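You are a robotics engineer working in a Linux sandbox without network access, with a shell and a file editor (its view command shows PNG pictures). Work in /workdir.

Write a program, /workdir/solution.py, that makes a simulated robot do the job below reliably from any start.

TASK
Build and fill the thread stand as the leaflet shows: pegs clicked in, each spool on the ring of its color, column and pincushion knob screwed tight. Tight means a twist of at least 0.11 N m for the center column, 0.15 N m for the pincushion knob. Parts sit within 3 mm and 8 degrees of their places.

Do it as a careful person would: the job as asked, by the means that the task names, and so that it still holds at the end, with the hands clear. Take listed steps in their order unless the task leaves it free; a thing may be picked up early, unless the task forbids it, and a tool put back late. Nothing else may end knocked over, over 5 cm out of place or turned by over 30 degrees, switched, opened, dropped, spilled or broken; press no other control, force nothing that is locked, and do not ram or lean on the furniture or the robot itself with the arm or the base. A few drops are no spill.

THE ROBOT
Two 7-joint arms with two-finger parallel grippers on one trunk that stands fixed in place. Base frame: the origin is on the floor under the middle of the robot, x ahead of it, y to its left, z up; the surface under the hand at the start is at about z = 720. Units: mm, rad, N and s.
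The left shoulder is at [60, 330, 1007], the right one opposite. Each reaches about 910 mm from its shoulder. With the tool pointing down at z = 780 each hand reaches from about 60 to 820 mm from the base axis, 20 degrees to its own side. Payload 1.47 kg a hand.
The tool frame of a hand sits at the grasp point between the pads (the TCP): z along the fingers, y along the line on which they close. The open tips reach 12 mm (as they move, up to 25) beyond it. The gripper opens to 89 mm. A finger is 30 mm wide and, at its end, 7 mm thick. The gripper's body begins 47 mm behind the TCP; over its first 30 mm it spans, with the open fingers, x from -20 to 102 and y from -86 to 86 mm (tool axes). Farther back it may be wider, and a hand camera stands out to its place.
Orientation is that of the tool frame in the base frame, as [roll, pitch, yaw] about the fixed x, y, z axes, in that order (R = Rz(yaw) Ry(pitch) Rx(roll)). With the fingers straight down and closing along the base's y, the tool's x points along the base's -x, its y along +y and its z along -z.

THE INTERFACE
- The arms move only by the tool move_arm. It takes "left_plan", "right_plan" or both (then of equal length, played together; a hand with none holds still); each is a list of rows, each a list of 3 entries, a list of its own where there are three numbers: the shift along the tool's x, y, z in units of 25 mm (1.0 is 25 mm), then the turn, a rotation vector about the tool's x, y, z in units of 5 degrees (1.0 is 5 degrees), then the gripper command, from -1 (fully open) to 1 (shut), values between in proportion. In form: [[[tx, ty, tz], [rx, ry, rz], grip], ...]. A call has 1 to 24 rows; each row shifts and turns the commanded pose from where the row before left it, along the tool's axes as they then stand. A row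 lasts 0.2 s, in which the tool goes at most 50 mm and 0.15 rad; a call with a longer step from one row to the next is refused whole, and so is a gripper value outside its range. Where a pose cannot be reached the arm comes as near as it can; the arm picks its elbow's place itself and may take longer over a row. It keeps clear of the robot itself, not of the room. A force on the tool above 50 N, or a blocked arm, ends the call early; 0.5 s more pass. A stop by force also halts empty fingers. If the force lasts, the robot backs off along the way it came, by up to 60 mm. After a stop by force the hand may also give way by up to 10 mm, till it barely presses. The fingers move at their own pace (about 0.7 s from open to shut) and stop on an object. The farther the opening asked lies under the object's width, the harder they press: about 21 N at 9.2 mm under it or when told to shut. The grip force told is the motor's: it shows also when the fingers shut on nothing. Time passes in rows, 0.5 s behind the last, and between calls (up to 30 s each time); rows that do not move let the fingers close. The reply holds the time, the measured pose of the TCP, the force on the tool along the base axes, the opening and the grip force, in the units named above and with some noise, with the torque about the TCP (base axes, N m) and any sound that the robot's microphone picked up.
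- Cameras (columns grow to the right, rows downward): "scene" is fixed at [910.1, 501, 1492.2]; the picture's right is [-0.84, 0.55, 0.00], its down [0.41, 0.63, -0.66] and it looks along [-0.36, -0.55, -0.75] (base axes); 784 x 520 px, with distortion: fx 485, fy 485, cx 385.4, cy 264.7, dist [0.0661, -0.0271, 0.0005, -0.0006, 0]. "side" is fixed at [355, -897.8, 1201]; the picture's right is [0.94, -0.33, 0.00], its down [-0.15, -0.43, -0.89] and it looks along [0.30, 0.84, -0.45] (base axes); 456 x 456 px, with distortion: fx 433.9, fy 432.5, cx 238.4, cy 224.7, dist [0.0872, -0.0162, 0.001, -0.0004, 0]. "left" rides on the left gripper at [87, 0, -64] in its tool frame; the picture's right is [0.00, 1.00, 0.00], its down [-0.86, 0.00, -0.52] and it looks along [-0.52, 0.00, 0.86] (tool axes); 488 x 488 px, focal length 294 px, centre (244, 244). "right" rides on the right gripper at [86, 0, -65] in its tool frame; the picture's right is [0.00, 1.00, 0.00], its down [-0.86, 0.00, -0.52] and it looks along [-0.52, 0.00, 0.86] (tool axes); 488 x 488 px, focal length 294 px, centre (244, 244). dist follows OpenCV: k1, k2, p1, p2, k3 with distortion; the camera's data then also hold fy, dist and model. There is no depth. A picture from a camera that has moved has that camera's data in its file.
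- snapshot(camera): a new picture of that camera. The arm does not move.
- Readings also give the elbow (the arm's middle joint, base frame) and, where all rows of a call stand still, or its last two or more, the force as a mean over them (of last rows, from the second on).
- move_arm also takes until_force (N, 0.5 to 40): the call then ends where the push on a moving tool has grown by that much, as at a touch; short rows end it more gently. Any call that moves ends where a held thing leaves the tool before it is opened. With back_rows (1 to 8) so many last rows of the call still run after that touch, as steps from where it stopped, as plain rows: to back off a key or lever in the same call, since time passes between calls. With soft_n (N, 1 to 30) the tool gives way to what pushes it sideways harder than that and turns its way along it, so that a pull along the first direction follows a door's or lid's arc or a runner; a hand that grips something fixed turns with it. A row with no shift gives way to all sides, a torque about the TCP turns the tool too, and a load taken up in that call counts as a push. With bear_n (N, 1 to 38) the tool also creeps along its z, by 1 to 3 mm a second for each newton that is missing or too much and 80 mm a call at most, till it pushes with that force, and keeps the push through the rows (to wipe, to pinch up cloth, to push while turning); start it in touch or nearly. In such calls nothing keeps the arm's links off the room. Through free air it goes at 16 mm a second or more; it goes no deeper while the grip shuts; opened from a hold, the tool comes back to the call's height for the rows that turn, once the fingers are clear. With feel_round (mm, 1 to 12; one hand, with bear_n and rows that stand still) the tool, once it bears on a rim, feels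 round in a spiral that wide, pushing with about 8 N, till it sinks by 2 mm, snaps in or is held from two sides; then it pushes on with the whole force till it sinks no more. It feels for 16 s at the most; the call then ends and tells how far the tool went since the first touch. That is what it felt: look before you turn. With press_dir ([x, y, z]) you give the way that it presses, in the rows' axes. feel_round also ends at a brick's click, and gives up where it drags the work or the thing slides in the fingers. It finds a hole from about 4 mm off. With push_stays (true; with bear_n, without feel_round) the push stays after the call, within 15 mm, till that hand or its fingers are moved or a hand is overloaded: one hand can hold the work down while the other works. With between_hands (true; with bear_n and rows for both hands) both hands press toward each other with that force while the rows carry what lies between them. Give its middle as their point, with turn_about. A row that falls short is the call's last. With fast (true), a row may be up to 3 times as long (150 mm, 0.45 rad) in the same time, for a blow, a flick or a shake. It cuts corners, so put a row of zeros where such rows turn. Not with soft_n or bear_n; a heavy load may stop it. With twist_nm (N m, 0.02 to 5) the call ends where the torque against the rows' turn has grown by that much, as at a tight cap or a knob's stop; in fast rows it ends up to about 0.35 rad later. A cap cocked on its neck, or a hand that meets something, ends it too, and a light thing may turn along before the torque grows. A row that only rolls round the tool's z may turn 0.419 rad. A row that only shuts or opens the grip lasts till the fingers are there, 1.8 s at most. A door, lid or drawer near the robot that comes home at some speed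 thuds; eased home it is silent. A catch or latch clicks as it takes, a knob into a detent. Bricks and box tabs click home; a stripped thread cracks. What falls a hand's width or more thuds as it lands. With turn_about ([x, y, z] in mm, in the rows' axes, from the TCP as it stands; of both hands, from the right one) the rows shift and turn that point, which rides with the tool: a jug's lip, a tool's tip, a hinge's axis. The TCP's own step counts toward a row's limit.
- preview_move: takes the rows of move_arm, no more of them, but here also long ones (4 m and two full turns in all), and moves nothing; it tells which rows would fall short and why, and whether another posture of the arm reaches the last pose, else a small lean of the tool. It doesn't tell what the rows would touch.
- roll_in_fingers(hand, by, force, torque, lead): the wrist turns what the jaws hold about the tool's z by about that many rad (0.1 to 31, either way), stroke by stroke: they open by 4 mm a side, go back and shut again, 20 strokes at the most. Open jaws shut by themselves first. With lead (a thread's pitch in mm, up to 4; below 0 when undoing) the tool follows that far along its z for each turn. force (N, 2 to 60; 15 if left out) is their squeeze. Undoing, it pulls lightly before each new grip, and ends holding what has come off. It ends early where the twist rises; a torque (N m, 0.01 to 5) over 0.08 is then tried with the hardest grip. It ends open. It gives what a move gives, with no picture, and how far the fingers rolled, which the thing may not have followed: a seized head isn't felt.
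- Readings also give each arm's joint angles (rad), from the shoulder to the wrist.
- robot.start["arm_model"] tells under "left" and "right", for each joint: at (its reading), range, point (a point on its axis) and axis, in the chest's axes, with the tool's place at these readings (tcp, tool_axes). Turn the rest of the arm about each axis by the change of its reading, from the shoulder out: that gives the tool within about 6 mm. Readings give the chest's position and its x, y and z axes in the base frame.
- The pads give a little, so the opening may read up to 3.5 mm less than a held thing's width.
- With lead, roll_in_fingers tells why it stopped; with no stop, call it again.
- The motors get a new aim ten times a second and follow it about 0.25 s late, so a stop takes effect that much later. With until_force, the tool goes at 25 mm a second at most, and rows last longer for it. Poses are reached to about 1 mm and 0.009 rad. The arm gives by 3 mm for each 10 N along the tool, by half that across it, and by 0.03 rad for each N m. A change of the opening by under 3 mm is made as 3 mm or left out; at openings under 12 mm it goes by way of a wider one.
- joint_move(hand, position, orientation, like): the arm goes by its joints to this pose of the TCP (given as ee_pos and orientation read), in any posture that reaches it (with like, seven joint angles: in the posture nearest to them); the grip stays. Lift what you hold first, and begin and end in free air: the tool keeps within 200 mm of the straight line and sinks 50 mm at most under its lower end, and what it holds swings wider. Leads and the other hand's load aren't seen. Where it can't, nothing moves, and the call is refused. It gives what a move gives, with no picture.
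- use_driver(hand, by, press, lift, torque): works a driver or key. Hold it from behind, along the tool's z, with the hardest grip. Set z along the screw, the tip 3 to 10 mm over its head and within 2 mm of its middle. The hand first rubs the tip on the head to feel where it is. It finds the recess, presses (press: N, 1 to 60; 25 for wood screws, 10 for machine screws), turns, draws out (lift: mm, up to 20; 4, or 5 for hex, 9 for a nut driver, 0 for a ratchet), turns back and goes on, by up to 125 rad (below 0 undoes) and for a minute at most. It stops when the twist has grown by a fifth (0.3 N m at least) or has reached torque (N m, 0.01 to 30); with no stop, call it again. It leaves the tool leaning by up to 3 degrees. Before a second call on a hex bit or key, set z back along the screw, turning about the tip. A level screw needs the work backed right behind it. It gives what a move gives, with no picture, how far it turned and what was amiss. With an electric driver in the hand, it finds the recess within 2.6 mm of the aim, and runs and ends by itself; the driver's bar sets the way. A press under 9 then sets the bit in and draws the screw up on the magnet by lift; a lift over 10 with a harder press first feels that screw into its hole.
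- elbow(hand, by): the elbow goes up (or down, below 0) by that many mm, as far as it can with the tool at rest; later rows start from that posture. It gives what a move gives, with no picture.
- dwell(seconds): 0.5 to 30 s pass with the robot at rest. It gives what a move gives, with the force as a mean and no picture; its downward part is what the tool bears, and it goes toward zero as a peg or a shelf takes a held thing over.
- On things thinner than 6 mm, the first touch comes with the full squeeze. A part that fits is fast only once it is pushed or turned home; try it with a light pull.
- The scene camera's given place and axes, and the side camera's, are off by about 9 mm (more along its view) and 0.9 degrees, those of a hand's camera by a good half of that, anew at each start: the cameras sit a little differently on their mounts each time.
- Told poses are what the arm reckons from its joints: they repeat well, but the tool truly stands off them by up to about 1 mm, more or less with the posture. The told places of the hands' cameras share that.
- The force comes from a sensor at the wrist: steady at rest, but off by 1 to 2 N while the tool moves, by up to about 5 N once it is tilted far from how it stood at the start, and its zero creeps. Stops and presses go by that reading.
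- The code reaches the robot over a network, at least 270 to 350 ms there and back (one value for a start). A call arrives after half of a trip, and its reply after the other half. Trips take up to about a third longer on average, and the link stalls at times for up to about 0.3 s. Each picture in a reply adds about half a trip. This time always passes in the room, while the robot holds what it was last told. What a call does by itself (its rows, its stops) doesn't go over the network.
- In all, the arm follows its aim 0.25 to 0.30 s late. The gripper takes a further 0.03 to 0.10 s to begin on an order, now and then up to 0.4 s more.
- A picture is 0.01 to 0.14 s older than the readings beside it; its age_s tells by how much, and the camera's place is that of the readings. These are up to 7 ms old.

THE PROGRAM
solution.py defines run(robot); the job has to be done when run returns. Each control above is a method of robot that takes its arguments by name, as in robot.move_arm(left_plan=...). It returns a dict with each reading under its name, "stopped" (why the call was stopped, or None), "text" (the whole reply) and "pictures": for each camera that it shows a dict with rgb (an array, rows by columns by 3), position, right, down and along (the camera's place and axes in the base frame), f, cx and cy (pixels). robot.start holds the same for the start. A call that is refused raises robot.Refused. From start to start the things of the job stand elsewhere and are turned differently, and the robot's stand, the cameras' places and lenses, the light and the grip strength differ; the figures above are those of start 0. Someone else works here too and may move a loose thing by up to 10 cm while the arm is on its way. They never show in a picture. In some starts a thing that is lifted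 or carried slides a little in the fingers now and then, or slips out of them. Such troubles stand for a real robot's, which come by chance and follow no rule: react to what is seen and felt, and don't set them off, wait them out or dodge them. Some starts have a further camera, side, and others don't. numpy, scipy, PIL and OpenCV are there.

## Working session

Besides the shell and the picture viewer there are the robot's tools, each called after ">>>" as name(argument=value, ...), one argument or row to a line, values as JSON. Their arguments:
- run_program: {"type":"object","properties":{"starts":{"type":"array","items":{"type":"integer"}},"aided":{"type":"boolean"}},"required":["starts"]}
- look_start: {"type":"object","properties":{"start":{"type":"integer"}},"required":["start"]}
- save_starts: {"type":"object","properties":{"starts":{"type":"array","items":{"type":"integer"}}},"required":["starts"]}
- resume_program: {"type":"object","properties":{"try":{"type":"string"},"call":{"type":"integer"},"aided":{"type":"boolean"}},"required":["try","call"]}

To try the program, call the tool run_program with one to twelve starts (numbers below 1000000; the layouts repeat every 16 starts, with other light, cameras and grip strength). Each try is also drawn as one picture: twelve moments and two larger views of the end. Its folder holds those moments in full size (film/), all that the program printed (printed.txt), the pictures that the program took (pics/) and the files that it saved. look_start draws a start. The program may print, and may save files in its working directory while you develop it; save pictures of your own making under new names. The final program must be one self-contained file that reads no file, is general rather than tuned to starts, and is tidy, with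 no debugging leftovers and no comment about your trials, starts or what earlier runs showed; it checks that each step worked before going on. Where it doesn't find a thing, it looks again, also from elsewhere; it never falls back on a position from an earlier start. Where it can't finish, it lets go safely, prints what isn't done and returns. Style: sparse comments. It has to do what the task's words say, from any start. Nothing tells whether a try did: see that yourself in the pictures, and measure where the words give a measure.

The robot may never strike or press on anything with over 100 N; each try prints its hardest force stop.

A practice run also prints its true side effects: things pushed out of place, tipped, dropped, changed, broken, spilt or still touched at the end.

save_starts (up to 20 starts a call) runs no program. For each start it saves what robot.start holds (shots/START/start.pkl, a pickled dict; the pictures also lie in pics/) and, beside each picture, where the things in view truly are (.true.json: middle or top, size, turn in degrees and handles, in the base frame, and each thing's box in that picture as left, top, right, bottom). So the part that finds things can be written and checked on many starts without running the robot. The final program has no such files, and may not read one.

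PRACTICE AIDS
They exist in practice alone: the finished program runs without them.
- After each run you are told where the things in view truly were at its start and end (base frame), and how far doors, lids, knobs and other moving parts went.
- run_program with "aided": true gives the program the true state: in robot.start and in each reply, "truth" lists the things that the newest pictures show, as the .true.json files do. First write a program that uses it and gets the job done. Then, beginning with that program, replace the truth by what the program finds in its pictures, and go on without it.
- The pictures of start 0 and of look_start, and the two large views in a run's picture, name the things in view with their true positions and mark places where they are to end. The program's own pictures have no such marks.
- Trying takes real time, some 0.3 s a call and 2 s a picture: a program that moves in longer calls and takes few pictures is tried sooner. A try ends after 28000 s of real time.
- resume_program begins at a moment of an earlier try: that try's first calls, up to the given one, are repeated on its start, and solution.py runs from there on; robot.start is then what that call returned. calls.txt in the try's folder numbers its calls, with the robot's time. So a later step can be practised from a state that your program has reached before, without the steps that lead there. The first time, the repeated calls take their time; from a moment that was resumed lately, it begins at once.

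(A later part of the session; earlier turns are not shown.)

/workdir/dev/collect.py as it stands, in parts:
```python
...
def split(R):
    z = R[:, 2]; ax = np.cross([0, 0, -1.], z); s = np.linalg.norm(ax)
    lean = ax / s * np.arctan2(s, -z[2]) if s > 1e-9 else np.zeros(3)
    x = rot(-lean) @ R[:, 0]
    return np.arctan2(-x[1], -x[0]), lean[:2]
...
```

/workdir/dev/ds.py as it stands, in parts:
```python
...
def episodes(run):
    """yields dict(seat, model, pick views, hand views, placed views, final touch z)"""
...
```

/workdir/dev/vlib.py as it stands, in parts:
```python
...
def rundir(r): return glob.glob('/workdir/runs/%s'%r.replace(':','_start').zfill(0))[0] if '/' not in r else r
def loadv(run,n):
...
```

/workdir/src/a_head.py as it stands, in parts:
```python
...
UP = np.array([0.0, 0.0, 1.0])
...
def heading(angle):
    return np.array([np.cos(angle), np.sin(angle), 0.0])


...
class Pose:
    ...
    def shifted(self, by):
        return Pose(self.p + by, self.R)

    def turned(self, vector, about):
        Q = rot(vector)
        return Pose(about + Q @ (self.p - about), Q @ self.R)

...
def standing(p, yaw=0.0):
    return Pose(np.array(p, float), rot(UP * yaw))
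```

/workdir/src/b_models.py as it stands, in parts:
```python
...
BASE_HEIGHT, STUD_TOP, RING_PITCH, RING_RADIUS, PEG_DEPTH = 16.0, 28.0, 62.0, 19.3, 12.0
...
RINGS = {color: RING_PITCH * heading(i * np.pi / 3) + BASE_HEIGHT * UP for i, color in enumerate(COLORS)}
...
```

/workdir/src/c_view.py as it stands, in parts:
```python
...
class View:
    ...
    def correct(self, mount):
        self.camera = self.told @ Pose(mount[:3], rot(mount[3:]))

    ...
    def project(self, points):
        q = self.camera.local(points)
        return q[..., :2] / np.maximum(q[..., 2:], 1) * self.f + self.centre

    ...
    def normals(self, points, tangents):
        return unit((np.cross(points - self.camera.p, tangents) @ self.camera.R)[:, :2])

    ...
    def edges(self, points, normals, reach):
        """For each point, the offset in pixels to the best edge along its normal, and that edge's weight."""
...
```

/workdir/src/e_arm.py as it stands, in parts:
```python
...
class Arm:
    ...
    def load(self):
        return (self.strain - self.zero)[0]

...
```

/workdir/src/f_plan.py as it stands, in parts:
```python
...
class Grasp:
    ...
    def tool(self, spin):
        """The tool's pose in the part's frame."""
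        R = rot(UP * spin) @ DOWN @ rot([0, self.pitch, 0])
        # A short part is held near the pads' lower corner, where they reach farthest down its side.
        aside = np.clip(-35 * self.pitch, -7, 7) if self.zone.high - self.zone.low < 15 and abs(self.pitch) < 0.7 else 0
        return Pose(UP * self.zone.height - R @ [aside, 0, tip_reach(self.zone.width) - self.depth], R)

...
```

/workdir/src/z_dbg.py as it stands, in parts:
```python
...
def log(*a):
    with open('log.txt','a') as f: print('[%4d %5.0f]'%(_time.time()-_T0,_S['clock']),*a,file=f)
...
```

```bash
cd /workdir; sed -n 330,600p src/g_job.py; cat src/z_dbg.py; cat dev/build.py; cat dev/x_cal.py; cat dev/lg.sh
```

```text
TWIST = 0.21
THREADED = (COLUMN, KNOB)
LEVEL = [4, 4, 0.1, 1e-4, 1e-4, 0.1]
KNOB_GRASP_HEIGHT = 136.0


@dataclass(eq=False)
class Seat:
    """Where a part belongs: a pose on the base or the tier, which it reaches by sliding down over some depth."""
    name: str
    model: Model
    offset: Pose
    depth: float
    carrier: object = None
    part: Part = None


def leaflet_steps():
    shoulder = BASE_HEIGHT + COLUMN_SHOULDER
    rod = COLUMN.height - COLUMN_SHOULDER
    tier = Seat("bobbin tier", TIER, standing(UP * shoulder, np.radians(15)), rod)
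    return [
        Seat("center column", COLUMN, standing(UP * BASE_HEIGHT), STUD_TOP - BASE_HEIGHT),
        *[Seat(f"peg at {color}", PEG, standing(at - UP * PEG_DEPTH), PEG_DEPTH) for color, at in RINGS.items()],
        *[Seat(f"{color} spool", SPOOLS[color], standing(at), PEG.height - PEG_DEPTH) for color, at in RINGS.items()],
        tier,
        *[Seat(f"bobbin {i + 1}", BOBBIN, standing(at), PIN_TOP - DISC, tier) for i, at in enumerate(PINS)],
        Seat("pincushion knob", KNOB, standing(UP * HUB_TOP), rod - HUB_TOP, tier),
    ]


class Builder(Handler):
    """Brings each part to its seat and makes it fast there."""

    def seat_pose(self, seat):
        return (seat.carrier.part.pose if seat.carrier else self.world.base) @ seat.offset

    def locate(self, model, pose, views, reach):
        """The pose of the base or the tier, which may have been pushed or turned; None if the views don't show it."""
        arm = self.plan.arm
        others = [thing for thing in self.world.things(arm.held) if thing[1] is not pose]
        others += [(arm.held.model, arm.pose @ arm.hold)] if arm.held else []
        found, score = track(model, pose, views, LEVEL, others, grid(3))
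        for radius, enough in ((6, 0.55), (reach, 0.35)):
            if score < enough:
                wider = track(model, pose, views, LEVEL, others, grid(radius, 1 + radius / 60), np.arange(-0.5, 0.5, 0.04))
                log("wider", radius, round(score, 2), round(wider[1], 2))  # dbg
                found, score = max((found, score), wider, key=lambda hit: hit[1])
        log("carrier", model.kind, found.p.round(1), round(np.degrees(found.yaw), 1), round(score, 2))  # dbg
        return standing([*found.p[:2], pose.p[2]], found.yaw) if score > 0.3 else None

    def measure_base(self, views):
        pose = self.locate(BASE, self.world.base, views, 105)
        if pose:
            self.world.move_base(pose)
        return bool(pose)

    def measure_tier(self, tier, views):
        pose = self.locate(TIER, tier.pose, views, 12)
        if pose:
            tier.pose = pose
            for part in self.world.parts:
                if part.seat and part.seat.carrier:
                    part.pose = self.seat_pose(part.seat)
        return bool(pose)

    def measure_carrier(self, seat, views):
        if not seat.carrier:
            return self.measure_base(views)
        tier = seat.carrier.part
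        return self.measure_tier(tier, views) or self.measure_base(views) and self.measure_tier(tier, views)

    def aim_at(self, seat, winding):
        plan = self.plan
        plan.goal = self.seat_pose(seat)
        room = Room(self.world, plan.arm.held).around(plan.goal.p)
        plan.place = best_place(plan.arm, room, seat.model, plan.goal, plan.grasp, winding, seat.depth + 5)[1]
        if plan.place is None:
            raise Setback("the stand has moved out of this grasp's reach")

    def line_up(self, seat):
        """Brings the held part just over the mouth of its seat."""
        plan, mouth = self.plan, UP * seat.depth
        arm, views = plan.arm, []
        if seat.model in THREADED:
            self.aim_at(seat, 3 + 1.7 * arm.side)
        for _ in range(3):
            views.append(self.look_at(arm, self.seat_pose(seat)(mouth), plan.place, views))
            if self.measure_carrier(seat, views[-1:]):
                break
        else:
            raise Setback("the stand isn't where it was")
        views = views[-1:]
        if np.linalg.norm(self.seat_pose(seat).p - plan.goal.p) > 8:
            self.aim_at(seat, arm.winding(plan.place))
        self.check_hold(views)
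        self.travel(arm, self.placing(self.seat_pose(seat), plan.place).shifted(mouth + 9 * UP))
        views.append(arm.look())
        self.check_hold(views)
        if not self.measure_carrier(seat, views):
            raise Setback("the stand has moved")
        plan.goal = self.seat_pose(seat)
        plan.place = self.placing(plan.goal, plan.place)
        if seat.model in THREADED and (between(plan.place.axis, -UP) > 0.04 or abs(arm.hold.p[0]) > 3.5):
            raise Setback(f"the {seat.name} sits askew in the fingers")

    def slide_on(self, seat, radius):
        """Lowers the held part into its seat, feeling for the way in; False if there was none."""
        arm, place, model = self.plan.arm, self.plan.place, seat.model
        floor, mouth = place.p[2] - 2, place.p[2] + seat.depth
        inside = mouth - (2.3 if model is KNOB else 3.5)
        if not arm.probe(place.shifted((seat.depth + 4) * UP), floor, inside, radius, 0 if model is BOBBIN else 4.5):
            if arm.pose.p[2] > mouth + 1.5:
                arm.hold = arm.hold.shifted((mouth - arm.pose.p[2]) * UP @ arm.pose.R)
            arm.go(arm.aim.shifted(12 * UP))
            return False
        for _ in range(0 if model in (*THREADED, PEG) else 2):
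            log("at", (arm.pose.p - place.p).round(1), round(arm.load, 1))  # dbg
            if arm.pose.p[2] > place.p[2] + 2.5:
                arm.sink(arm.pose, floor)
        log("at", (arm.pose.p - place.p).round(1), round(arm.load, 1))  # dbg
        return True

    def screw(self, seat):
        """Turns the part on in strokes, pressing the base onto the mat so that it doesn't turn along."""
        plan, snug = self.plan, False
        arm, grasp = plan.arm, np.r_[plan.goal.p[:2], plan.place.p[2] + 2]
        axis = arm.pose(arm.hold.p)
        for _ in range(18):
            arm.push(6 if snug else 4.5, arm.pose.p)
            if snug and self.tighten():
                return
            snug = not arm.screw_stroke(axis, 0.06)
            arm.ease()
            arm.grip(release_opening(plan.grasp.zone))
            arm.wind_back()
            arm.move(tool_pose([*grasp, arm.coords(arm.aim)[3], 0, 0]), rest=1)
            dev_peek(self, seat)  # dbg
            arm.tare()
            arm.grip(0)
            axis = arm.aim.p
            if not self.holding():
                raise Setback(f"the {seat.name} has come off")
        raise Trouble(f"the {seat.name} doesn't come tight")

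    def tighten(self):
        arm = self.plan.arm
        for _ in range(7):
            if arm.twist > TWIST - 0.015:
                break
            arm.roll(np.clip((TWIST - arm.twist) / 0.7, 0.04, 0.2), 0.07)
        log("twist", round(arm.twist, 2), round(arm.load, 1))  # dbg
        return arm.twist > TWIST - 0.035

    def draw_near(self):
        """Slides the base a little toward the shoulder if the knob's seat would be out of easy reach."""
        arm = self.plan.arm
        excess = arm.stretch(arm.facing(self.world.base.p + KNOB_GRASP_HEIGHT * UP, 1.5)) - MAX_STRETCH + 4
        if excess > 0:
            shift = -excess * heading(arm.bearing(arm.pose))
            arm.move(arm.aim.shifted(shift), shift=3, rest=1)
            self.world.move_base(self.world.base.shifted(shift))

    def press_in(self, top):
        """Presses on a peg's top with the shut fingers."""
        arm = self.plan.arm
        over = arm.aim.shifted(top + 14 * UP - arm.aim(UP * tip_reach(0)))
        arm.go(over, opening=0, rest=4)
        arm.tare()
        arm.sink(over, over.p[2] - 16)
        arm.push(26, over.p)
        arm.ease()
        arm.go(over.shifted(12 * UP), opening=30, rest=2)

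    def seated(self, part, seat):
        """Looks whether the part sits in its seat, from a second and third side if in doubt."""
        arm, model = self.plan.arm, seat.model
        views = [arm.look()]
        for more in (True, True, False):
            self.measure_carrier(seat, views)
            goal = self.seat_pose(seat)
            part.pose, score = track(model, goal, views, [0.5, 0.5, 2, 0.005, 0.005, 0.1], self.world.things(part),
                                     np.arange(-1, seat.depth + 3)[:, None] * UP)
            turn = wrap(part.pose.yaw - goal.yaw) * (model is TIER)
            log("placed", seat.name, (part.pose.p - goal.p).round(1), round(np.degrees(turn), 1), round(score, 2))  # dbg
            error = (part.pose.p - goal.p) * [1, 1, 0.9 if model in (*THREADED, PEG) else 0.55]
            if score > 0.35 and np.linalg.norm(error) < 2.5 and abs(turn) < 0.09:
                return True
            if more:
                with suppress(Setback):
                    views.append(self.look_at(arm, goal(UP * max(model.height, seat.depth)), arm.aim, views, 60))
        return False

    def fit(self, part, seat):
        plan, model = self.plan, seat.model
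        arm, clicks = plan.arm, plan.arm.clicks
        for radius in PROBE_RADII:
            self.line_up(seat)
            if self.slide_on(seat, radius):
                break
        else:
            raise Setback(f"the {part.name} doesn't go on")
        if model in THREADED:
            arm.held, part.pose = None, plan.goal
            self.screw(seat)
        elif model is PEG and arm.clicks == clicks:
            arm.push(11, plan.place.p)
            log("pushed", (arm.pose.p - plan.place.p).round(1), round(arm.load, 1), arm.clicks - clicks)  # dbg
        arm.ease()
        if model is COLUMN:
            self.draw_near()
        part.pose = self.seat_pose(seat)
        top = part.pose(UP * model.height)
        self.let_go(release_opening(plan.grasp.zone), UP * (top - arm.pose(UP * tip_reach(arm.width)) + 25))
        if model is PEG and arm.clicks == clicks:
            self.press_in(top)
        if not (model is PEG and arm.clicks > clicks or self.seated(part, seat)):
            raise (Trouble if model in THREADED else Setback)(f"the {part.name} isn't in its place")
        part.pose, part.seat, seat.part = self.seat_pose(seat), seat, part

    def candidates(self, seat):
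        """The loose parts that suit the seat, the handiest first."""
        loose = [part for part in self.world.parts if part.model is seat.model and not part.seat]
        for turn in range(1, 4):
            if any(part.pose for part in loose):
                side = (self.seat_pose(seat).p - self.world.base.p)[1]
                offsets = {part: (part.centre - self.world.base.p)[1] for part in loose if part.pose}
                return sorted(offsets, key=lambda part: (len(part.misses), offsets[part] * side < 0, abs(offsets[part])))
            self.survey(turn)
        raise Trouble(f"no {loose[0].name} is to be found")

    def fill(self, seat):
        for _ in range(12):
            try:
                self.free_hand()
                part, final = self.choose(self.candidates(seat), self.seat_pose(seat), seat.depth)
                self.pick(part, final)
                if final:
                    self.fit(part, seat)
                    return
                self.set_down(self.plan.goal, self.plan.place)
            except Setback as setback:
                print(f"{seat.name}: {setback}")
                log("SETBACK", setback)  # dbg
        raise Trouble("it failed too often")

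    def clear_hands(self):
        for arm in self.arms:
            try:
                self.free_hand()
                arm.grip(max(arm.width + 6, 13))
                self.park(arm) if self.world else arm.go(self.home(arm))
            except Setback as setback:
                print(setback)


def run(robot):
    builder, seats = Builder(robot), leaflet_steps()
    try:
        builder.get_bearings()
        for seat in seats:
            log("=====", seat.name)  # dbg
            if dev_skip(seat): continue  # dbg
            builder.fill(seat)
    except (Trouble, Setback, robot.Refused) as trouble:
        print(f"Stopped: {trouble}.")
        log_error()  # dbg
    except Exception: log_error()  # dbg
    builder.clear_hands()
    undone = [seat.name for seat in seats if not seat.part]
    print("Not done: " + ", ".join(undone) if undone else "The thread stand is built and filled.")
import time as _time, pickle as _pickle, traceback as _tb
_T0=_time.time(); _S={'n':0,'clock':0,'calls':0}
np.set_printoptions(suppress=True,linewidth=250)
def log(*a):
    with open('log.txt','a') as f: print('[%4d %5.0f]'%(_time.time()-_T0,_S['clock']),*a,file=f)
def log_error():
    log(_tb.format_exc()); print(_tb.format_exc()[-120:])
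def log_reply(arm,r):
    _S['clock']=r['clock']; h=arm.name
    extra=[l for l in r['text'].split('\n') if not l.startswith(('clock','left_','right_','chest','left joints','right joints'))]
    log('    .',h[0],arm.pose.p.round(1),arm.coords(arm.pose)[3:].round(2),'F',np.array(r[h+'_ft_force']),'T',r[h+'_wrist_torque'][2],'w',arm.width,r[h+'_grip_force'],'q',np.round(r[h+'_joint angles'],1)[[2,6]],*(['|',' | '.join(extra).replace('the force on the tool changed by as much as was asked','TOUCH').replace("; the commanded pose now lies on the row's line, as far along as the tool got",'')] if extra else []))
def log_view(arm,v):
    _S['n']+=1
    d=dict(jpg=cv2.imencode('.png',v.rgb)[1],f=v.f,cx=v.centre[0],cy=v.centre[1],position=v.told.p,right=v.told.R[:,0],down=v.told.R[:,1],along=v.told.R[:,2],tool=(v.tool.p,v.tool.R),width=v.width,mount=arm.mount,white=arm.white,hand=arm.name)
    if _S.get('job') and _S['job'].world:
        w=_S['job'].world; d['world']=dict(base=(w.base.p,w.base.R),parts=[(p.name,p.pose and (p.pose.p,p.pose.R),p.seat and p.seat.name,p is arm.held) for p in w.parts],hold=arm.hold and (arm.hold.p,arm.hold.R),holders=[(p.p,p.R) for p in w.holders],mat=(w.mat.p,w.mat.R,w.mat_size),leaflet=w.leaflet and (w.leaflet.p,w.leaflet.R,w.leaflet_width))
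    _pickle.dump(d,open('v%03d.pkl'%_S['n'],'wb')); log('  view',_S['n'],arm.name)
_init=Handler.__init__
def _init2(self,robot): _S['job']=self; _init(self,robot)
Handler.__init__=_init2
def dev_skip(seat): return ONLY is not None and not any(k in seat.name for k in ONLY)

import os as _os
START=int(_os.getcwd().rsplit('start',1)[1]) if 'start' in _os.getcwd() else -1
def dev_peek(job,seat):
    log('peek'); v=[job.plan.arm.look()]; job.locate(BASE,job.world.base,v,6); seat.carrier and job.locate(TIER,seat.carrier.part.pose,v,6)
import sys, glob, re
final='final' in sys.argv
parts=[open(f).read() for f in sorted(glob.glob('/workdir/src/[a-y]_*.py'))]
s=''.join(p.rstrip('\n')+'\n\n\n' for p in parts).rstrip('\n')+'\n'
if final: s=''.join(l for l in s.splitlines(True) if not l.rstrip().endswith('# dbg'))
else:
    only=[a for a in sys.argv[1:] if not a.endswith('.py')]
    s+='\nONLY=%r\n'%(only or None)+open('/workdir/src/z_dbg.py').read()
    for a in sys.argv[1:]:
        if a.endswith('.py'): s+='\n'+open(a).read()
compile(s,'solution.py','exec'); open('/workdir/solution.py','w').write(s); print(len(s.splitlines()),'lines')
def run(robot):
    b=Builder(robot)
    try:
        for arm in b.arms: b.take_up_posture(arm, b.survey_poses(arm, 0)[0])
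        for arm in b.arms:
            shots=[]
            for pose in b.survey_poses(arm,0):
                arm.go(pose, opening=FULL_OPEN, rest=1); shots.append(arm.snapshot())
            arm.white = mat_shade([picture["rgb"] for picture, _, _ in shots])
            views = [View(*shot, arm.mount, arm.white) for shot in shots]
            for view in views: log_view(arm, view)
            mount,base=b.calibrate(arm,views)
            log('mount',mount.round(3),base.p.round(2))
            for height, windings in ((170, (5.4,4.4,3.4,2.4,1.4,0.4)), (72, (0.4,1.4,2.4,3.4,4.4,5.4))):
                for winding in windings:
                    arm.go(arm.drawn_in(arm.facing(base.p + height*UP, winding)), opening=50, rest=1)
                    arm.look()
            arm.go(arm.drawn_in(arm.aim.shifted(130*UP)),b.home(arm))
    except Exception: log_error()
#!/bin/bash
# lg.sh run:start 'from' 'to'   (full)   or   lg.sh run:start  (brief)
f=/workdir/runs/${1/:/_start}/log.txt
if [ -z "$2" ]; then grep -v '  view\|     \. \|route\|preview every\|found' $f | cut -c7-200
else sed -n "/$2/,/${3:-ZZZZ}/p" $f | grep -v 'route\|preview every' | cut -c7-330 | sed 's/  */ /g; s/\[ /[/g; s/ \]/]/g' | awk '/ view /{printf "(v%s) ",$3; next}{print}'; fi
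```

```bash
cd /workdir; ls runs; ls runs/010_start17 | head -70; cat dev/vlib.py; grep mount runs/010_start*/log.txt; grep mount runs/009_start*/log.txt; cat dev/ds.py
```

```text
002_start0
003_start2
004_start2
005_start1
005_start11
005_start12
005_start15
005_start4
005_start5
005_start7
005_start8
006_start6
006_start9
007_start14
007_start3
007_start6
007_start9
008_start14
008_start6
008_start7
008_start9
009_start17
009_start21
009_start22
009_start23
009_start26
009_start28
010_start17
010_start21
010_start22
010_start23
010_start26
010_start28
calls.txt
film
film.png
log.txt
pics
printed.txt
solution.py
v001.pkl
v002.pkl
v003.pkl
v004.pkl
v005.pkl
v006.pkl
v007.pkl
v008.pkl
v009.pkl
v010.pkl
v011.pkl
v012.pkl
v013.pkl
v014.pkl
v015.pkl
v016.pkl
v017.pkl
v018.pkl
v019.pkl
v020.pkl
v021.pkl
v022.pkl
v023.pkl
v024.pkl
v025.pkl
v026.pkl
v027.pkl
v028.pkl
v029.pkl
v030.pkl
v031.pkl
v032.pkl
v033.pkl
v034.pkl
v035.pkl
v036.pkl
v037.pkl
v038.pkl
v039.pkl
v040.pkl
v041.pkl
v042.pkl
import sys, pickle, glob, os, time
import numpy as np
for f in sorted(glob.glob('/workdir/src/[a-d]_*.py')): exec(compile(open(f).read(),f,'exec'))
np.set_printoptions(suppress=True,linewidth=200)
MODELS={'peg':PEG,'column':COLUMN,'tier':TIER,'bobbin':BOBBIN,'knob':KNOB,**{c+' spool':m for c,m in SPOOLS.items()}}
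def rundir(r): return glob.glob('/workdir/runs/%s'%r.replace(':','_start').zfill(0))[0] if '/' not in r else r
def loadv(run,n):
    d=pickle.load(open('%s/v%03d.pkl'%(rundir(run),int(n)),'rb')); d['rgb']=cv2.imdecode(d['jpg'],1)
    v=View(d,Pose(*d['tool']),d['width'],d['mount'],d['white']); v.d=d; v.things=[]; v.held=None; v.n=n
    w=d.get('world')
    if w:
        v.things=[(BASE,Pose(*w['base']))]
        for name,p,seat,held in w['parts']:
            if held: v.held=(MODELS[name],v.tool@Pose(*w['hold']))
            elif p: v.things.append((MODELS[name],Pose(*p)))
    return v
def crop(v,c,half,size=420,things=None,text='',dots=True):
    u=v.project(c); s=half*294/np.linalg.norm(v.camera.p-c); k=size/2/s
    im=cv2.warpAffine(v.rgb[...,::-1].copy(),np.array([[k,0,size/2-u[0]*k],[0,k,size/2-u[1]*k]]),(size,size),flags=cv2.INTER_CUBIC)
    im=(255*(im/255.)**0.75).astype(np.uint8)
    for m,pose in (things if things is not None else v.things+([v.held] if v.held else [])) if dots else []:
        if v.camera.local(pose.p)[2]<20: continue
        for p in (v.project(v.outline(m,pose)[0])-u)*k+size/2: cv2.circle(im,tuple(np.round(p).astype(int).tolist()),1,(0,255,0) if m.color!='green' else (255,0,255),-1)
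    cv2.putText(im,text,(3,12),0,.45,(0,255,255),1)
    return im
def sheet(ims,out,cols=3):
    ims=list(ims)
    while len(ims)%cols: ims.append(ims[0]*0)
    cv2.imwrite(out,np.vstack([np.hstack(ims[i:i+cols]) for i in range(0,len(ims),cols)]))
if __name__=='__main__':
    # vlib.py run:start n[:half[:plain]] ...   half=0 whole picture
    run=sys.argv[1]; ims=[]
    for a in sys.argv[2:]:
        if '_' in a or a.count(':') and len(a.split(':')[0])==3 and a[0]=='0': run=a; continue
        a=a.split(':'); v=loadv(run,a[0]); half=float(a[1]) if len(a)>1 else 0
        if half: c=v.held[1](v.held[0].middle*0.5) if v.held else v.tool([0,0,50])
        else: c=v.camera([0,0,100]); half=83
        ims.append(crop(v,c,half,text=run+' '+a[0],dots=len(a)<3))
    sheet(ims,'/workdir/tmp/v.png',min(3,len(ims)))
runs/010_start17/log.txt:[  48    29] mount [-0.537 -0.564  9.166  0.006 -0.003 -0.003] [644.12 -16.06 725.55]
runs/010_start17/log.txt:[ 167    99] mount [ 4.891  5.457 12.699  0.013  0.008 -0.001] [644.36 -15.68 727.77]
runs/010_start21/log.txt:[  51    30] mount [ 2.167 -2.034  6.639 -0.007 -0.004  0.003] [696.28 -16.83 724.91]
runs/010_start21/log.txt:[ 168   101] mount [-3.854  2.482  3.824  0.004 -0.     0.004] [694.55 -16.81 725.98]
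runs/010_start22/log.txt:[  49    29] mount [-3.239  5.779 -0.68   0.001 -0.002  0.005] [643.22 -65.59 724.46]
runs/010_start22/log.txt:[ 174   100] mount [ 3.967 -0.722 -6.707 -0.001 -0.001  0.012] [644.64 -64.56 727.29]
runs/010_start23/log.txt:[  50    30] mount [ 2.23   4.755 -0.764  0.001 -0.003  0.005] [695.3   34.59 725.26]
runs/010_start23/log.txt:[ 166    99] mount [ 5.673  0.687 -5.309 -0.004 -0.008  0.   ] [693.86  34.45 727.24]
runs/010_start26/log.txt:[  48    28] mount [-3.989 -0.929  4.052  0.003  0.008  0.009] [645.37 -15.52 725.59]
runs/010_start26/log.txt:[ 168    96] mount [  2.993   2.474 -15.03   -0.001   0.001  -0.006] [644.46 -15.74 726.47]
runs/010_start28/log.txt:[  47    29] mount [-7.176 -1.477  6.251 -0.007  0.011  0.001] [643.9  -15.2  725.72]
runs/010_start28/log.txt:[ 172   102] mount [ 0.221  1.321 -6.994 -0.012  0.003  0.007] [645.2  -14.67 725.75]
runs/009_start17/log.txt:[  47    29] mount [-0.571 -0.559  9.251  0.006 -0.003 -0.003] [644.13 -16.07 725.46] 0.523391190905935
runs/009_start17/log.txt:[  91    58] mount [ 4.878  5.007 13.493  0.014  0.008 -0.004] [644.53 -15.86 726.83] 0.5239514607347153
runs/009_start17/log.txt:[ 550   222]     . r [644.6 -15.9 809.2] [-4.06 -0.01 -0.  ] F [-0.2 -0.8  0.4] T 0.0 w 23.2 27.8 q [-1.  1.] | stopped in row 24 (right hand): the torque grew by the amount asked; the commanded pose is now the measured one
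runs/009_start17/log.txt:[ 657   260]     . r [642.4 -17.6 809.6] [-1.33  0.01  0.  ] F [-0.4 -1.4  0.6] T 0.0 w 23.6 28.2 q [-0.6 -1.6] | stopped in row 5 (right hand): the torque grew by the amount asked; the commanded pose is now the measured one
runs/009_start17/log.txt:[ 725   281]     . r [643.3 -11.6 808.9] [-3.81 -0.   -0.  ] F [ 0.  -0.8  0.4] T -0.09 w 23.2 28.2 q [-1.   0.8] | stopped in row 15 (right hand): the torque grew by the amount asked; the commanded pose is now the measured one
runs/009_start21/log.txt:[  49    30] mount [ 2.296 -2.509  7.263 -0.007 -0.004  0.003] [696.44 -16.81 724.28] 0.5250497975773868
runs/009_start21/log.txt:[  97    60] mount [-3.951  2.939  3.415  0.005  0.     0.002] [694.46 -16.69 726.23] 0.5241592369270843
runs/009_start21/log.txt:[ 782   277]     . r [696.5 -17.5 812. ] [-2.94  0.   -0.  ] F [0.  1.2 0.8] T -0.03 w 23.2 27.5 q [-0.3  0.1] | stopped in row 19 (right hand): the torque grew by the amount asked; the commanded pose is now the measured one
runs/009_start22/log.txt:[  48    29] mount [-3.262  5.968 -0.902  0.001 -0.003  0.005] [643.18 -65.64 724.71] 0.5235903518286967
runs/009_start22/log.txt:[  96    60] mount [ 3.812 -1.502 -6.    -0.003 -0.001  0.014] [644.91 -64.65 726.54] 0.5218441275304789
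runs/009_start22/log.txt:[ 718   265]     . r [642.1 -65.8 808.5] [-3.28 -0.   -0.  ] F [0.6 0.1 0.7] T -0.06 w 23.1 28.3 q [-1.   0.1] | stopped in row 18 (right hand): the torque grew by the amount asked; the commanded pose is now the measured one
runs/009_start23/log.txt:[  44    28] mount [ 2.352  4.479 -0.526 -0.    -0.003  0.005] [695.37  34.62 725.07] 0.5250785422556441
runs/009_start23/log.txt:[  89    56] mount [ 5.615  0.051 -4.334 -0.005 -0.008  0.003] [693.92  34.28 726.09] 0.521622872976709
runs/009_start23/log.txt:[ 705   272]     . l [694.8  32.  808.5] [ 1.21 -0.01  0.  ] F [-0.4  0.5  0.7] T -0.05 w 23.8 27.6 q [-0.2 -1.6] | stopped in row 6 (left hand): the torque grew by the amount asked; the commanded pose is now the measured one
runs/009_start23/log.txt:[3429  1274]     . l [694.   30.8 863.7] [ 2.13 -0.01 -0.  ] F [0.7 0.1 1.1] T -0.03 w 41.7 27.9 q [ 0.1 -0.6] | stopped in row 22 (left hand): the torque grew by the amount asked; the commanded pose is now the measured one
runs/009_start26/log.txt:[  47    28] mount [-3.966 -1.417  4.579  0.002  0.009  0.009] [645.51 -15.37 724.85] 0.5247179696522595
runs/009_start26/log.txt:[  91    56] mount [  3.012   2.191 -15.009  -0.002   0.001  -0.005] [644.55 -15.66 726.38] 0.5229599041187148
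runs/009_start26/log.txt:[ 704   253]     . r [645.5 -15.9 809.1] [-3.3  -0.   -0.01] F [-0.1 -0.8  0.4] T -0.05 w 23.2 24.0 q [-0.2  0.6] | stopped in row 21 (right hand): the torque grew by the amount asked; the commanded pose is now the measured one
runs/009_start28/log.txt:[  50    31] mount [-7.341 -0.539  4.861 -0.005  0.01   0.001] [643.54 -15.38 726.99] 0.5217649377152478
runs/009_start28/log.txt:[  96    61] mount [ 0.237  1.684 -7.241 -0.012  0.003  0.006] [645.21 -14.62 726.18] 0.5215687834299065
runs/009_start28/log.txt:[ 722   279]     . r [642.8 -15.1 808.9] [-2.81 -0.   -0.  ] F [-1.2  0.7  1.5] T -0.05 w 23.1 27.8 q [-1.9  0.6] | stopped in row 22 (right hand): the torque grew by the amount asked; the commanded pose is now the measured one
runs/009_start28/log.txt:[4321  1493]     . r [639.4 -15.4 864.5] [-4.18 -0.    0.  ] F [1.6 0.7 0.2] T -0.08 w 40.8 27.4 q [-0.6  1.3] | stopped in row 4 (right hand): the torque grew by the amount asked; the commanded pose is now the measured one
from vlib import *
import re
def episodes(run):
    """yields dict(seat, model, pick views, hand views, placed views, final touch z)"""
    out=[]; cur=None; v=None
    for l in open(rundir(run)+'/log.txt'):
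        t=l[13:].strip()
        if t.startswith('plan '): cur=dict(run=run,plan=t,final=' final ' in t,name=re.match(r'plan (.*?) (left|right)',t)[1],pick=[],hand=[],placed=[],probes=[],at=None); out.append(cur)
        if t.startswith('view'): v=int(t.split()[1])
        if not cur: continue
        if t.startswith('measure'): cur['pick'].append(v)
        if t.startswith('in hand'): cur['hand'].append(v)
        if t.startswith('placed'): cur['placed'].append(v)
        if t.startswith('probe'): cur['probes'].append([float(x) for x in re.findall(r'-?\d+\.\d*',t)])
        if t.startswith('at '): cur['at']=[float(x) for x in re.findall(r'-?\d+\.\d*',t)]
    return out
```

```bash
cd /workdir/dev; python3 vlib.py 010:17 5 9 10 16 18 20 && echo ok
```

```text
ok
```

View /workdir/tmp/v.png

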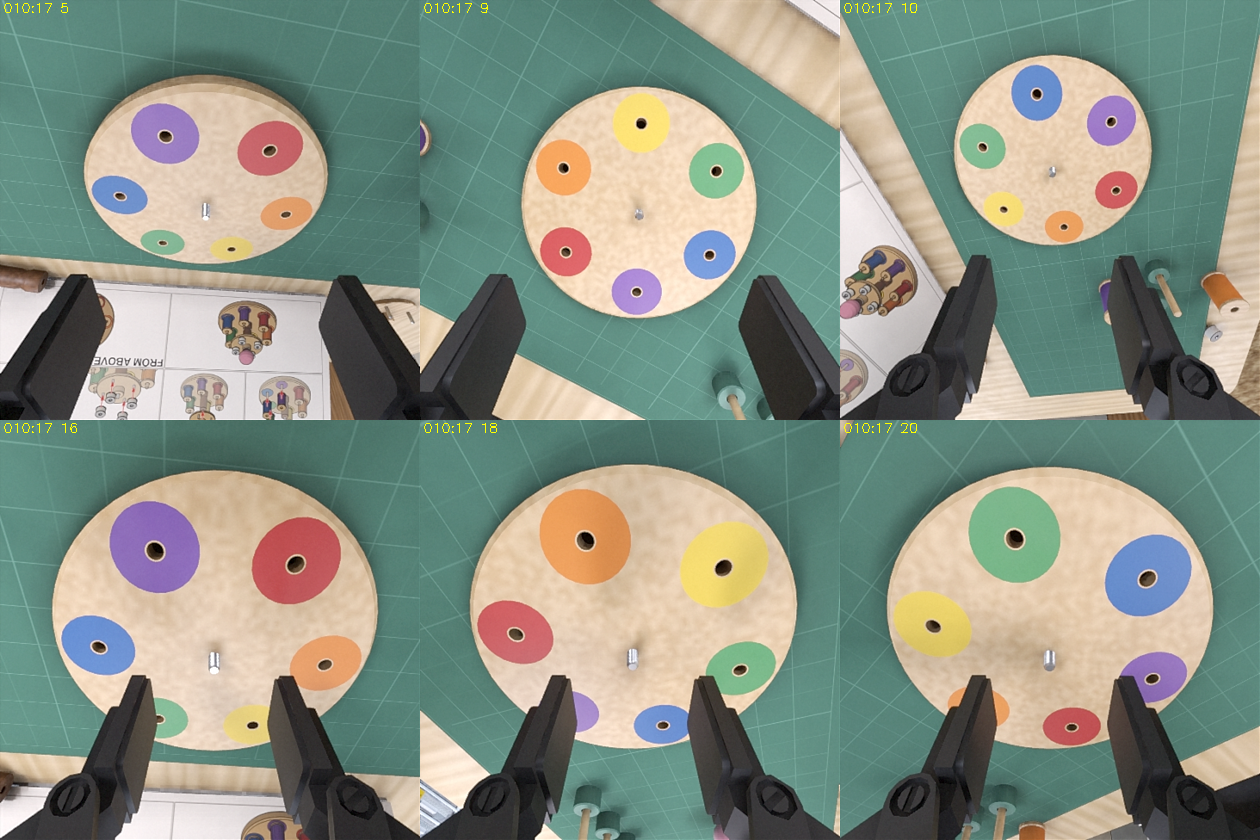

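```bash
cd /workdir/dev; cat > cal1.py <<'EOF'
from vlib import *
spokes = np.array([heading(a) for a in np.linspace(0, 2*np.pi, 60, endpoint=False)]*6)
P0 = np.repeat(list(RINGS.values()), 60, 0)
def pnp(v, base, R=RING_RADIUS):
    # base pose as seen in this view (6 dof) + ring radius
    x=np.zeros(7)
    def pose(x): return base.turned(x[3:6],base.p+16*UP).shifted(x[:3])
    for reach in (10,6,4,3,2,2):
        b=pose(x); pts=P0+(R+x[6])*spokes
        ok=np.hypot(*pts[:,:2].T)<78
        n=v.normals(b(pts),np.cross(UP,spokes)@b.R.T); off,w=v.edges(b(pts),n,reach); w=w*ok
        pix=v.project(b(pts))+off[:,None]*n
        f=lambda x:((v.project(pose(x)(P0+(R+x[6])*spokes))-pix)*n).sum(1)*w
        r=least_squares(f,x,loss='cauchy',f_scale=reach*0.2,x_scale=[1,1,1,.01,.01,.01,1]); x=r.x
    return pose(x),x[6],np.median(np.abs(r.fun[w>0.3])),(w>0.3).sum()
if __name__=='__main__':
  for s in sys.argv[1:]:
    run='010:'+s
    ms=[l for l in open(rundir(run)+'/log.txt') if 'mount' in l]
    for a in (0,1):
        import re
        nums=[float(t) for t in re.findall(r'-?\d+\.\d*',ms[a][13:])]; mount=np.array(nums[:6]); base=standing(nums[6:9],np.radians(30))
        print(run,a,mount,base.p)
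        for n in range(5+21*a,22+21*a):
            v=loadv(run,n); v.correct(mount)
            b,dr,res,cnt=pnp(v,base)
            print(n,v.tool.p.round(0),'d',(b(16*UP)-base(16*UP)).round(2),'rot',(1000*Rotation.from_matrix(b.R@base.R.T).as_rotvec()).round(1),'dr %.2f res %.2f n %d'%(dr,res,cnt))
EOF
python3 cal1.py 17 22
```

```text
010:17 0 [-0.537 -0.564  9.166  0.006 -0.003 -0.003] [644.12 -16.06 725.55]
5 [603. -17. 841.] d [-0.06  0.03  0.02] rot [ 0.   0.  -0.1] dr -0.07 res 0.07 n 282
6 [614.   5. 876.] d [-0.12 -0.05  0.32] rot [ 0.4 -0.1 -0.2] dr -0.12 res 0.06 n 282
7 [639.   0. 842.] d [ 0.04 -0.15  0.07] rot [ 1.1 -1.1 -0.5] dr -0.08 res 0.06 n 282
8 [645.  -5. 851.] d [-0.08 -0.09  0.03] rot [ 0.3 -1.2 -0.5] dr -0.10 res 0.06 n 282
9 [623. -22. 841.] d [-0.07  0.11 -0.13] rot [-1.8 -0.9 -0.4] dr -0.07 res 0.05 n 282
10 [644. -16. 895.] d [ 0.1   0.01 -0.01] rot [ 0.2 -0.3 -0.7] dr -0.12 res 0.05 n 282
11 [645. -16. 895.] d [0.01 0.29 0.05] rot [-0.1 -1.5 -0.7] dr -0.13 res 0.06 n 282
12 [643. -16. 895.] d [-0.22 -0.07 -0.26] rot [-0.7 -1.6 -0.5] dr -0.11 res 0.06 n 282
13 [644. -16. 895.] d [-0.02 -0.14  0.04] rot [ 1.4 -0.5 -0.4] dr -0.12 res 0.06 n 282
14 [644. -16. 895.] d [-0.15 -0.    0.16] rot [ 1.4 -0.1 -0.2] dr -0.12 res 0.06 n 282
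15 [644. -16. 895.] d [-0.02 -0.17  0.13] rot [ 0.   0.5 -0.4] dr -0.11 res 0.06 n 282
16 [644. -16. 797.] d [-0.02  0.08  0.14] rot [ 0.6 -0.1 -0.6] dr -0.02 res 0.09 n 238
17 [644. -16. 797.] d [-0.04 -0.03  0.3 ] rot [ 1.  -1.4 -0.5] dr -0.02 res 0.09 n 225
18 [644. -16. 798.] d [-0.22 -0.2   0.05] rot [-0.6 -1.5 -0.4] dr -0.02 res 0.07 n 222
19 [644. -16. 798.] d [-0.08  0.05 -0.05] rot [-1.2 -0.5 -0.7] dr -0.02 res 0.07 n 220
20 [644. -16. 798.] d [-0.12 -0.16 -0.18] rot [-0.7 -0.4 -0.6] dr -0.03 res 0.07 n 221
21 [644. -16. 798.] d [ 0.08 -0.02  0.12] rot [ 0.5  0.  -0.8] dr -0.02 res 0.06 n 231
010:17 1 [ 4.891  5.457 12.699  0.013  0.008 -0.001] [644.36 -15.68 727.77]
26 [597. -18. 841.] d [-0.23  0.06  0.33] rot [-0.6 -0.6 -2.3] dr -0.12 res 0.09 n 282
27 [608. -39. 875.] d [-0.19 -0.17  0.2 ] rot [-2.   0.9 -2.4] dr -0.17 res 0.06 n 282
28 [633. -36. 841.] d [ 0.02 -0.01  0.12] rot [-3.   1.  -2.1] dr -0.11 res 0.06 n 282
29 [639. -31. 852.] d [ 0.05  0.08 -0.08] rot [-3.3 -1.5 -2.5] dr -0.13 res 0.06 n 282
30 [618. -13. 841.] d [-0.04  0.08 -0.21] rot [-3.6 -0.3 -2.9] dr -0.11 res 0.06 n 282
31 [645. -16. 898.] d [ 0.    0.04 -0.26] rot [ 1.2 -2.3 -2.1] dr -0.17 res 0.07 n 282
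32 [644. -16. 897.] d [ 0.32 -0.05 -0.24] rot [-0.8 -3.8 -2.7] dr -0.17 res 0.06 n 282
33 [645. -16. 898.] d [ 0.29 -0.19 -0.15] rot [-4.9 -4.6 -2.4] dr -0.18 res 0.05 n 282
34 [644. -16. 898.] d [ 0.31 -0.08 -0.18] rot [-4.  -2.  -2.2] dr -0.17 res 0.06 n 282
35 [645. -16. 898.] d [-0.   -0.34  0.19] rot [-3.4  0.9 -2.4] dr -0.16 res 0.06 n 282
36 [645. -17. 898.] d [ 0.31 -0.09  0.12] rot [-1.3 -0.1 -2.4] dr -0.15 res 0.06 n 282
37 [644. -15. 799.] d [ 0.27 -0.29  0.23] rot [-0.5 -1.3 -1.9] dr -0.04 res 0.08 n 239
38 [644. -16. 799.] d [ 0.4  -0.03  0.19] rot [-2.3  0.5 -2.4] dr -0.05 res 0.07 n 236
39 [644. -15. 799.] d [ 0.03  0.45 -0.16] rot [-3.5 -0.5 -2. ] dr -0.04 res 0.07 n 235
40 [644. -16. 799.] d [ 0.06  0.06 -0.26] rot [-4.4 -3.  -2.2] dr -0.06 res 0.09 n 229
41 [644. -16. 799.] d [-0.15  0.06 -0.11] rot [-2.9 -3.2 -2.1] dr -0.04 res 0.07 n 225
42 [644. -16. 799.] d [-0.05  0.06  0.16] rot [-1.3 -2.7 -2.4] dr -0.04 res 0.08 n 225
010:22 0 [-3.239  5.779 -0.68   0.001 -0.002  0.005] [643.22 -65.59 724.46]
5 [596. -68. 841.] d [ 0.09  0.12 -0.08] rot [-0.4  1.   0.3] dr 0.00 res 0.06 n 282
6 [609. -47. 876.] d [ 0.3  -0.1  -0.13] rot [-0.3  0.9 -0.3] dr -0.02 res 0.06 n 282
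7 [633. -53. 842.] d [ 0.15  0.02 -0.2 ] rot [-1.3  0.9 -0.3] dr 0.01 res 0.05 n 282
8 [639. -58. 851.] d [-0.03 -0.19  0.07] rot [-2.2  1.8 -0.4] dr 0.00 res 0.05 n 282
9 [616. -75. 841.] d [ 0.07 -0.04  0.2 ] rot [-3.6  3.3 -0.3] dr 0.01 res 0.05 n 282
10 [643. -66. 894.] d [ 0.25 -0.05 -0.35] rot [-0.8  2.  -0.3] dr -0.02 res 0.05 n 282
11 [643. -65. 894.] d [-0.18 -0.11 -0.11] rot [-2.   2.2 -0.2] dr -0.02 res 0.05 n 282
12 [643. -66. 895.] d [-0.12 -0.09  0.1 ] rot [-3.3  1.9  0.3] dr -0.02 res 0.05 n 282
13 [643. -65. 895.] d [-0.07 -0.33 -0.08] rot [-1.5  3.2 -0.4] dr -0.02 res 0.05 n 282
14 [643. -66. 895.] d [ 0.26 -0.25 -0.1 ] rot [-0.6  2.6 -0.3] dr -0.01 res 0.06 n 282
15 [643. -65. 895.] d [ 0.25  0.16 -0.05] rot [-0.1  2.8 -0. ] dr -0.02 res 0.06 n 282
16 [643. -65. 796.] d [ 0.25  0.2  -0.09] rot [ 0.5  1.5 -0. ] dr 0.04 res 0.07 n 244
17 [643. -65. 797.] d [ 0.39 -0.01  0.05] rot [-0.8  0.5 -0.1] dr 0.04 res 0.07 n 244
18 [643. -65. 797.] d [-0.15 -0.1   0.14] rot [-2.8  1.4 -0.1] dr 0.03 res 0.07 n 246
19 [643. -65. 797.] d [-0.06  0.04  0.03] rot [-3.   3.2 -0. ] dr 0.04 res 0.06 n 238
20 [643. -65. 797.] d [-0.09  0.12 -0.12] rot [-1.7  4.  -0.4] dr 0.03 res 0.08 n 238
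21 [644. -65. 796.] d [ 0.17  0.29 -0.45] rot [0.1 3.  0. ] dr 0.05 res 0.07 n 236
010:22 1 [ 3.967 -0.722 -6.707 -0.001 -0.001  0.012] [644.64 -64.56 727.29]
26 [606. -54. 841.] d [-0.07  0.11  0.06] rot [-1.7  1.7  0.2] dr -0.22 res 0.12 n 282
27 [617. -76. 876.] d [-0.13 -0.23  0.29] rot [-0.9  3.   0.6] dr -0.27 res 0.07 n 282
28 [639. -72. 841.] d [-0.12  0.12 -0.04] rot [-1.1  1.5 -0.3] dr -0.20 res 0.07 n 282
29 [648. -70. 852.] d [ 0.12 -0.08  0.27] rot [-1.6  0.1  0.4] dr -0.24 res 0.06 n 282
30 [629. -49. 841.] d [-0.04 -0.07 -0.08] rot [-0.2  0.1 -0.1] dr -0.22 res 0.06 n 282
31 [637. -60. 897.] d [ 0.1  -0.02  0.22] rot [1.1 0.2 0.1] dr -0.30 res 0.08 n 282
32 [637. -60. 898.] d [-0.07 -0.13  0.18] rot [ 0.6 -0.5  0.3] dr -0.30 res 0.08 n 282
33 [636. -60. 898.] d [ 0.08 -0.21 -0.02] rot [-1.7 -2.   0.5] dr -0.28 res 0.08 n 282
34 [636. -60. 898.] d [ 0.28 -0.07  0.03] rot [-2.  -0.9  0.1] dr -0.28 res 0.07 n 282
35 [637. -60. 898.] d [-0.06 -0.24 -0.06] rot [-2.6  0.7  0.1] dr -0.26 res 0.07 n 282
36 [637. -60. 897.] d [ 0.07 -0.04  0.01] rot [-1.3  3.4 -0.1] dr -0.27 res 0.08 n 282
37 [645. -65. 799.] d [ 0.18 -0.16 -0.02] rot [-0.9  1.1 -0. ] dr -0.12 res 0.08 n 232
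38 [644. -65. 799.] d [ 0.21 -0.02 -0.1 ] rot [-1.4  1.3  0.2] dr -0.12 res 0.08 n 224
39 [645. -65. 799.] d [ 0.08 -0.03  0.37] rot [-0.8  0.5  0.3] dr -0.13 res 0.07 n 224
40 [645. -65. 799.] d [ 0.18 -0.18  0.22] rot [-1.  -0.4 -0.1] dr -0.16 res 0.11 n 228
41 [644. -65. 799.] d [0.06 0.02 0.17] rot [-0.   1.1 -0.1] dr -0.14 res 0.07 n 233
42 [645. -64. 799.] d [ 0.06 -0.25  0.3 ] rot [ 0.  -0.1  0. ] dr -0.15 res 0.12 n 230
```

```bash
cd /workdir/dev; cat > st.py <<'EOF'
from ds import *
for run in sys.argv[1:]:
    print(run, ' '.join('%s%s:%d'%(e['name'][:3],e['plan'].split(e['name'])[1][1],len(e['probes'])) for e in episodes(run) if e['final'] and e['probes']))
EOF
python3 st.py 009:17 009:21 009:22 009:23 009:26 009:28; ./lg.sh 009:26 | sed -n '/===== pincushion/,$p' | cut -c1-170 | head -60; python3 - <<'EOF'
import glob,json
zs=[]
for f in sorted(glob.glob('/workdir/shots/*/pics/000_scene.true.json'))[:20]:
    t=json.load(open(f)); t=t if isinstance(t,list) else t.get('things',t)
    print(f.split('/')[3],[ (x.get('name'),(x.get('middle') or x.get('top'))[2]) for x in t if 'peg' in x.get('name','') or 'mat' in x.get('name','')][:3])
EOF
```

```text
009:17 colr:1 pegl:1 pegl:1 pegl:1 pegr:1 pegr:1 pegr:1 yell:1 oral:1 redr:1 purl:1 blur:1 blur:1 blur:1 blur:1
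009:21 colr:2 pegl:1 pegl:3 pegl:1 pegr:1 pegr:1 pegr:1 yell:1 oral:1 redr:1 purl:1 blur:1 grer:1
009:22 colr:1 pegr:1 pegl:1 pegl:1 pegr:1 pegr:1 pegr:1 yell:1 orar:1 redr:1 redr:1 redr:1 redr:1 redr:1 redl:1
009:23 coll:1 pegl:1 pegl:1 pegl:1 pegr:1 pegr:1 pegr:1 yell:1 oral:1 redr:1 purl:1 blur:4 grer:1 tiel:1 bobl:1 bobl:4 bobr:6 bobr:1 knol:1
009:26 colr:1 pegl:1 pegl:1 pegl:1 pegr:1 pegr:2 pegr:1 yell:1 oral:6 redr:1 purl:1 blur:11 grer:12 tiel:1 bobl:1 bobl:1 bobr:1 bobr:1
009:28 colr:1 pegl:1 pegl:3 pegl:1 pegr:8 pegr:8 pegr:1 yell:1 orar:20 redr:1 purl:1 blur:1 grer:1 tiel:1 bobl:1 bobl:4 bobr:4 bobr:1 knor:1
 1074] ===== pincushion knob
 1074] plan knob right final pitch 0 w 42.6 depth 10.0 open 56.6 [ 667.1 -138.3  762.1   -4.5    0.    -0. ] [643.9 -17.2 862.3  -4.7   0.   -0. ]
 1083] measure knob [ 666.1 -137.2  744.9] moved [-1.   1.1 -1.2] tilt 43.9 0.85 0.85
 1083] SETBACK the knob lay otherwise than it had seemed
 1083] plan knob right  pitch 0 w 42.6 depth 10.0 open 56.6 [ 668.1 -148.1  756.5   -1.4    0.8    0.1] [ 663.  -235.   762.3   -1.4    0.    -0. ]
 1091] measure knob [ 666.7 -136.9  745.7] moved [0.6 0.4 0.7] tilt 0.0 0.86 0.86
 1091] SETBACK the knob lay otherwise than it had seemed
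 1091] plan knob right final pitch 0 w 42.6 depth 10.0 open 56.6 [ 666.7 -136.9  761.6   -4.5    0.     0. ] [643.9 -17.2 862.3  -4.7   0.   -0. ]
 1099] measure knob [ 665.8 -137.3  745.3] moved [-0.9 -0.5 -0.4] tilt 43.8 0.83 0.83
 1099] SETBACK the knob lay otherwise than it had seemed
 1099] plan knob right  pitch 0 w 42.6 depth 10.0 open 56.6 [ 670.8 -147.2  756.8   -1.1    0.7    0.3] [ 703.  -275.   762.3   -1.1    0.    -0. ]
 1108] measure knob [ 666.4 -137.3  745.9] moved [0.5 0.1 0.7] tilt 0.0 0.86 0.86
 1108] SETBACK the knob lay otherwise than it had seemed
 1108] plan knob right final pitch 0 w 42.6 depth 10.0 open 56.6 [ 666.4 -137.3  761.9   -4.5    0.     0. ] [643.9 -17.2 862.3  -4.7   0.   -0. ]
 1117] measure knob [ 666.2 -137.1  745.1] moved [-0.2  0.2 -0.8] tilt 43.2 0.87 0.87
 1117] SETBACK the knob lay otherwise than it had seemed
 1117] plan knob right  pitch 0 w 42.6 depth 10.0 open 56.6 [ 668.1 -147.9  756.8   -1.4    0.7    0.1] [ 663.  -235.   762.3   -1.4    0.    -0. ]
 1125] measure knob [ 666.7 -136.9  745.8] moved [0.6 0.2 0.7] tilt 0.0 0.86 0.86
 1125] SETBACK the knob lay otherwise than it had seemed
 1125] plan knob right final pitch 0 w 42.6 depth 10.0 open 56.6 [ 666.7 -137.   761.7   -4.5    0.    -0. ] [643.9 -17.2 862.3  -4.7   0.   -0. ]
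 1133] measure knob [ 665.6 -137.3  745.4] moved [-1.2 -0.4 -0.3] tilt 43.9 0.81 0.81
 1133] SETBACK the knob lay otherwise than it had seemed
 1133] plan knob right  pitch 0 w 42.6 depth 10.0 open 56.6 [ 670.4 -147.3  756.9   -1.1    0.7    0.3] [ 703.  -275.   762.3   -1.1    0.    -0. ]
 1142] measure knob [ 666.6 -137.4  745.9] moved [ 1.1 -0.1  0.5] tilt 0.0 0.86 0.86
 1142] SETBACK the knob lay otherwise than it had seemed
 1142] plan knob right final pitch 0 w 42.6 depth 10.0 open 56.6 [ 666.6 -137.4  761.9   -4.5    0.     0. ] [643.9 -17.2 862.3  -4.7   0.   -0. ]
 1150] measure knob [ 665.8 -137.   745.3] moved [-0.9  0.3 -0.7] tilt 44.7 0.85 0.85
 1150] SETBACK the knob lay otherwise than it had seemed
 1150] plan knob right  pitch 0 w 42.6 depth 10.0 open 56.6 [ 670.7 -147.1  756.6   -1.1    0.7    0.3] [ 703.  -275.   762.3   -1.1    0.    -0. ]
 1159] measure knob [ 666.9 -137.2  745.9] moved [ 1.1 -0.2  0.6] tilt 0.0 0.86 0.86
 1159] SETBACK the knob lay otherwise than it had seemed
 1159] plan knob right final pitch 0 w 42.6 depth 10.0 open 56.6 [ 666.9 -137.3  761.8   -4.5    0.     0. ] [643.9 -17.2 862.3  -4.7   0.   -0. ]
 1168] measure knob [ 666.1 -136.9  745. ] moved [-0.8  0.3 -0.9] tilt 43.4 0.85 0.85
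 1168] SETBACK the knob lay otherwise than it had seemed
 1168] plan knob right  pitch 0 w 42.6 depth 10.0 open 56.6 [ 667.9 -147.7  756.6   -1.4    0.7    0.1] [ 663.  -235.   762.3   -1.4    0.    -0. ]
 1176] measure knob [ 666.9 -136.7  745.8] moved [0.8 0.2 0.8] tilt 0.0 0.86 0.86
 1176] SETBACK the knob lay otherwise than it had seemed
 1176] Traceback (most recent call last):
 "solution.py", line 1758, in run
ilder.fill(seat)
~~~~~~~~~~^^^^^^
 "solution.py", line 1739, in fill
ise Trouble("it failed too often")
ath>.Trouble: it failed too often
Traceback (most recent call last):
  File "<stdin>", line 5, in <module>
TypeError: 'NoneType' object is not subscriptable
```

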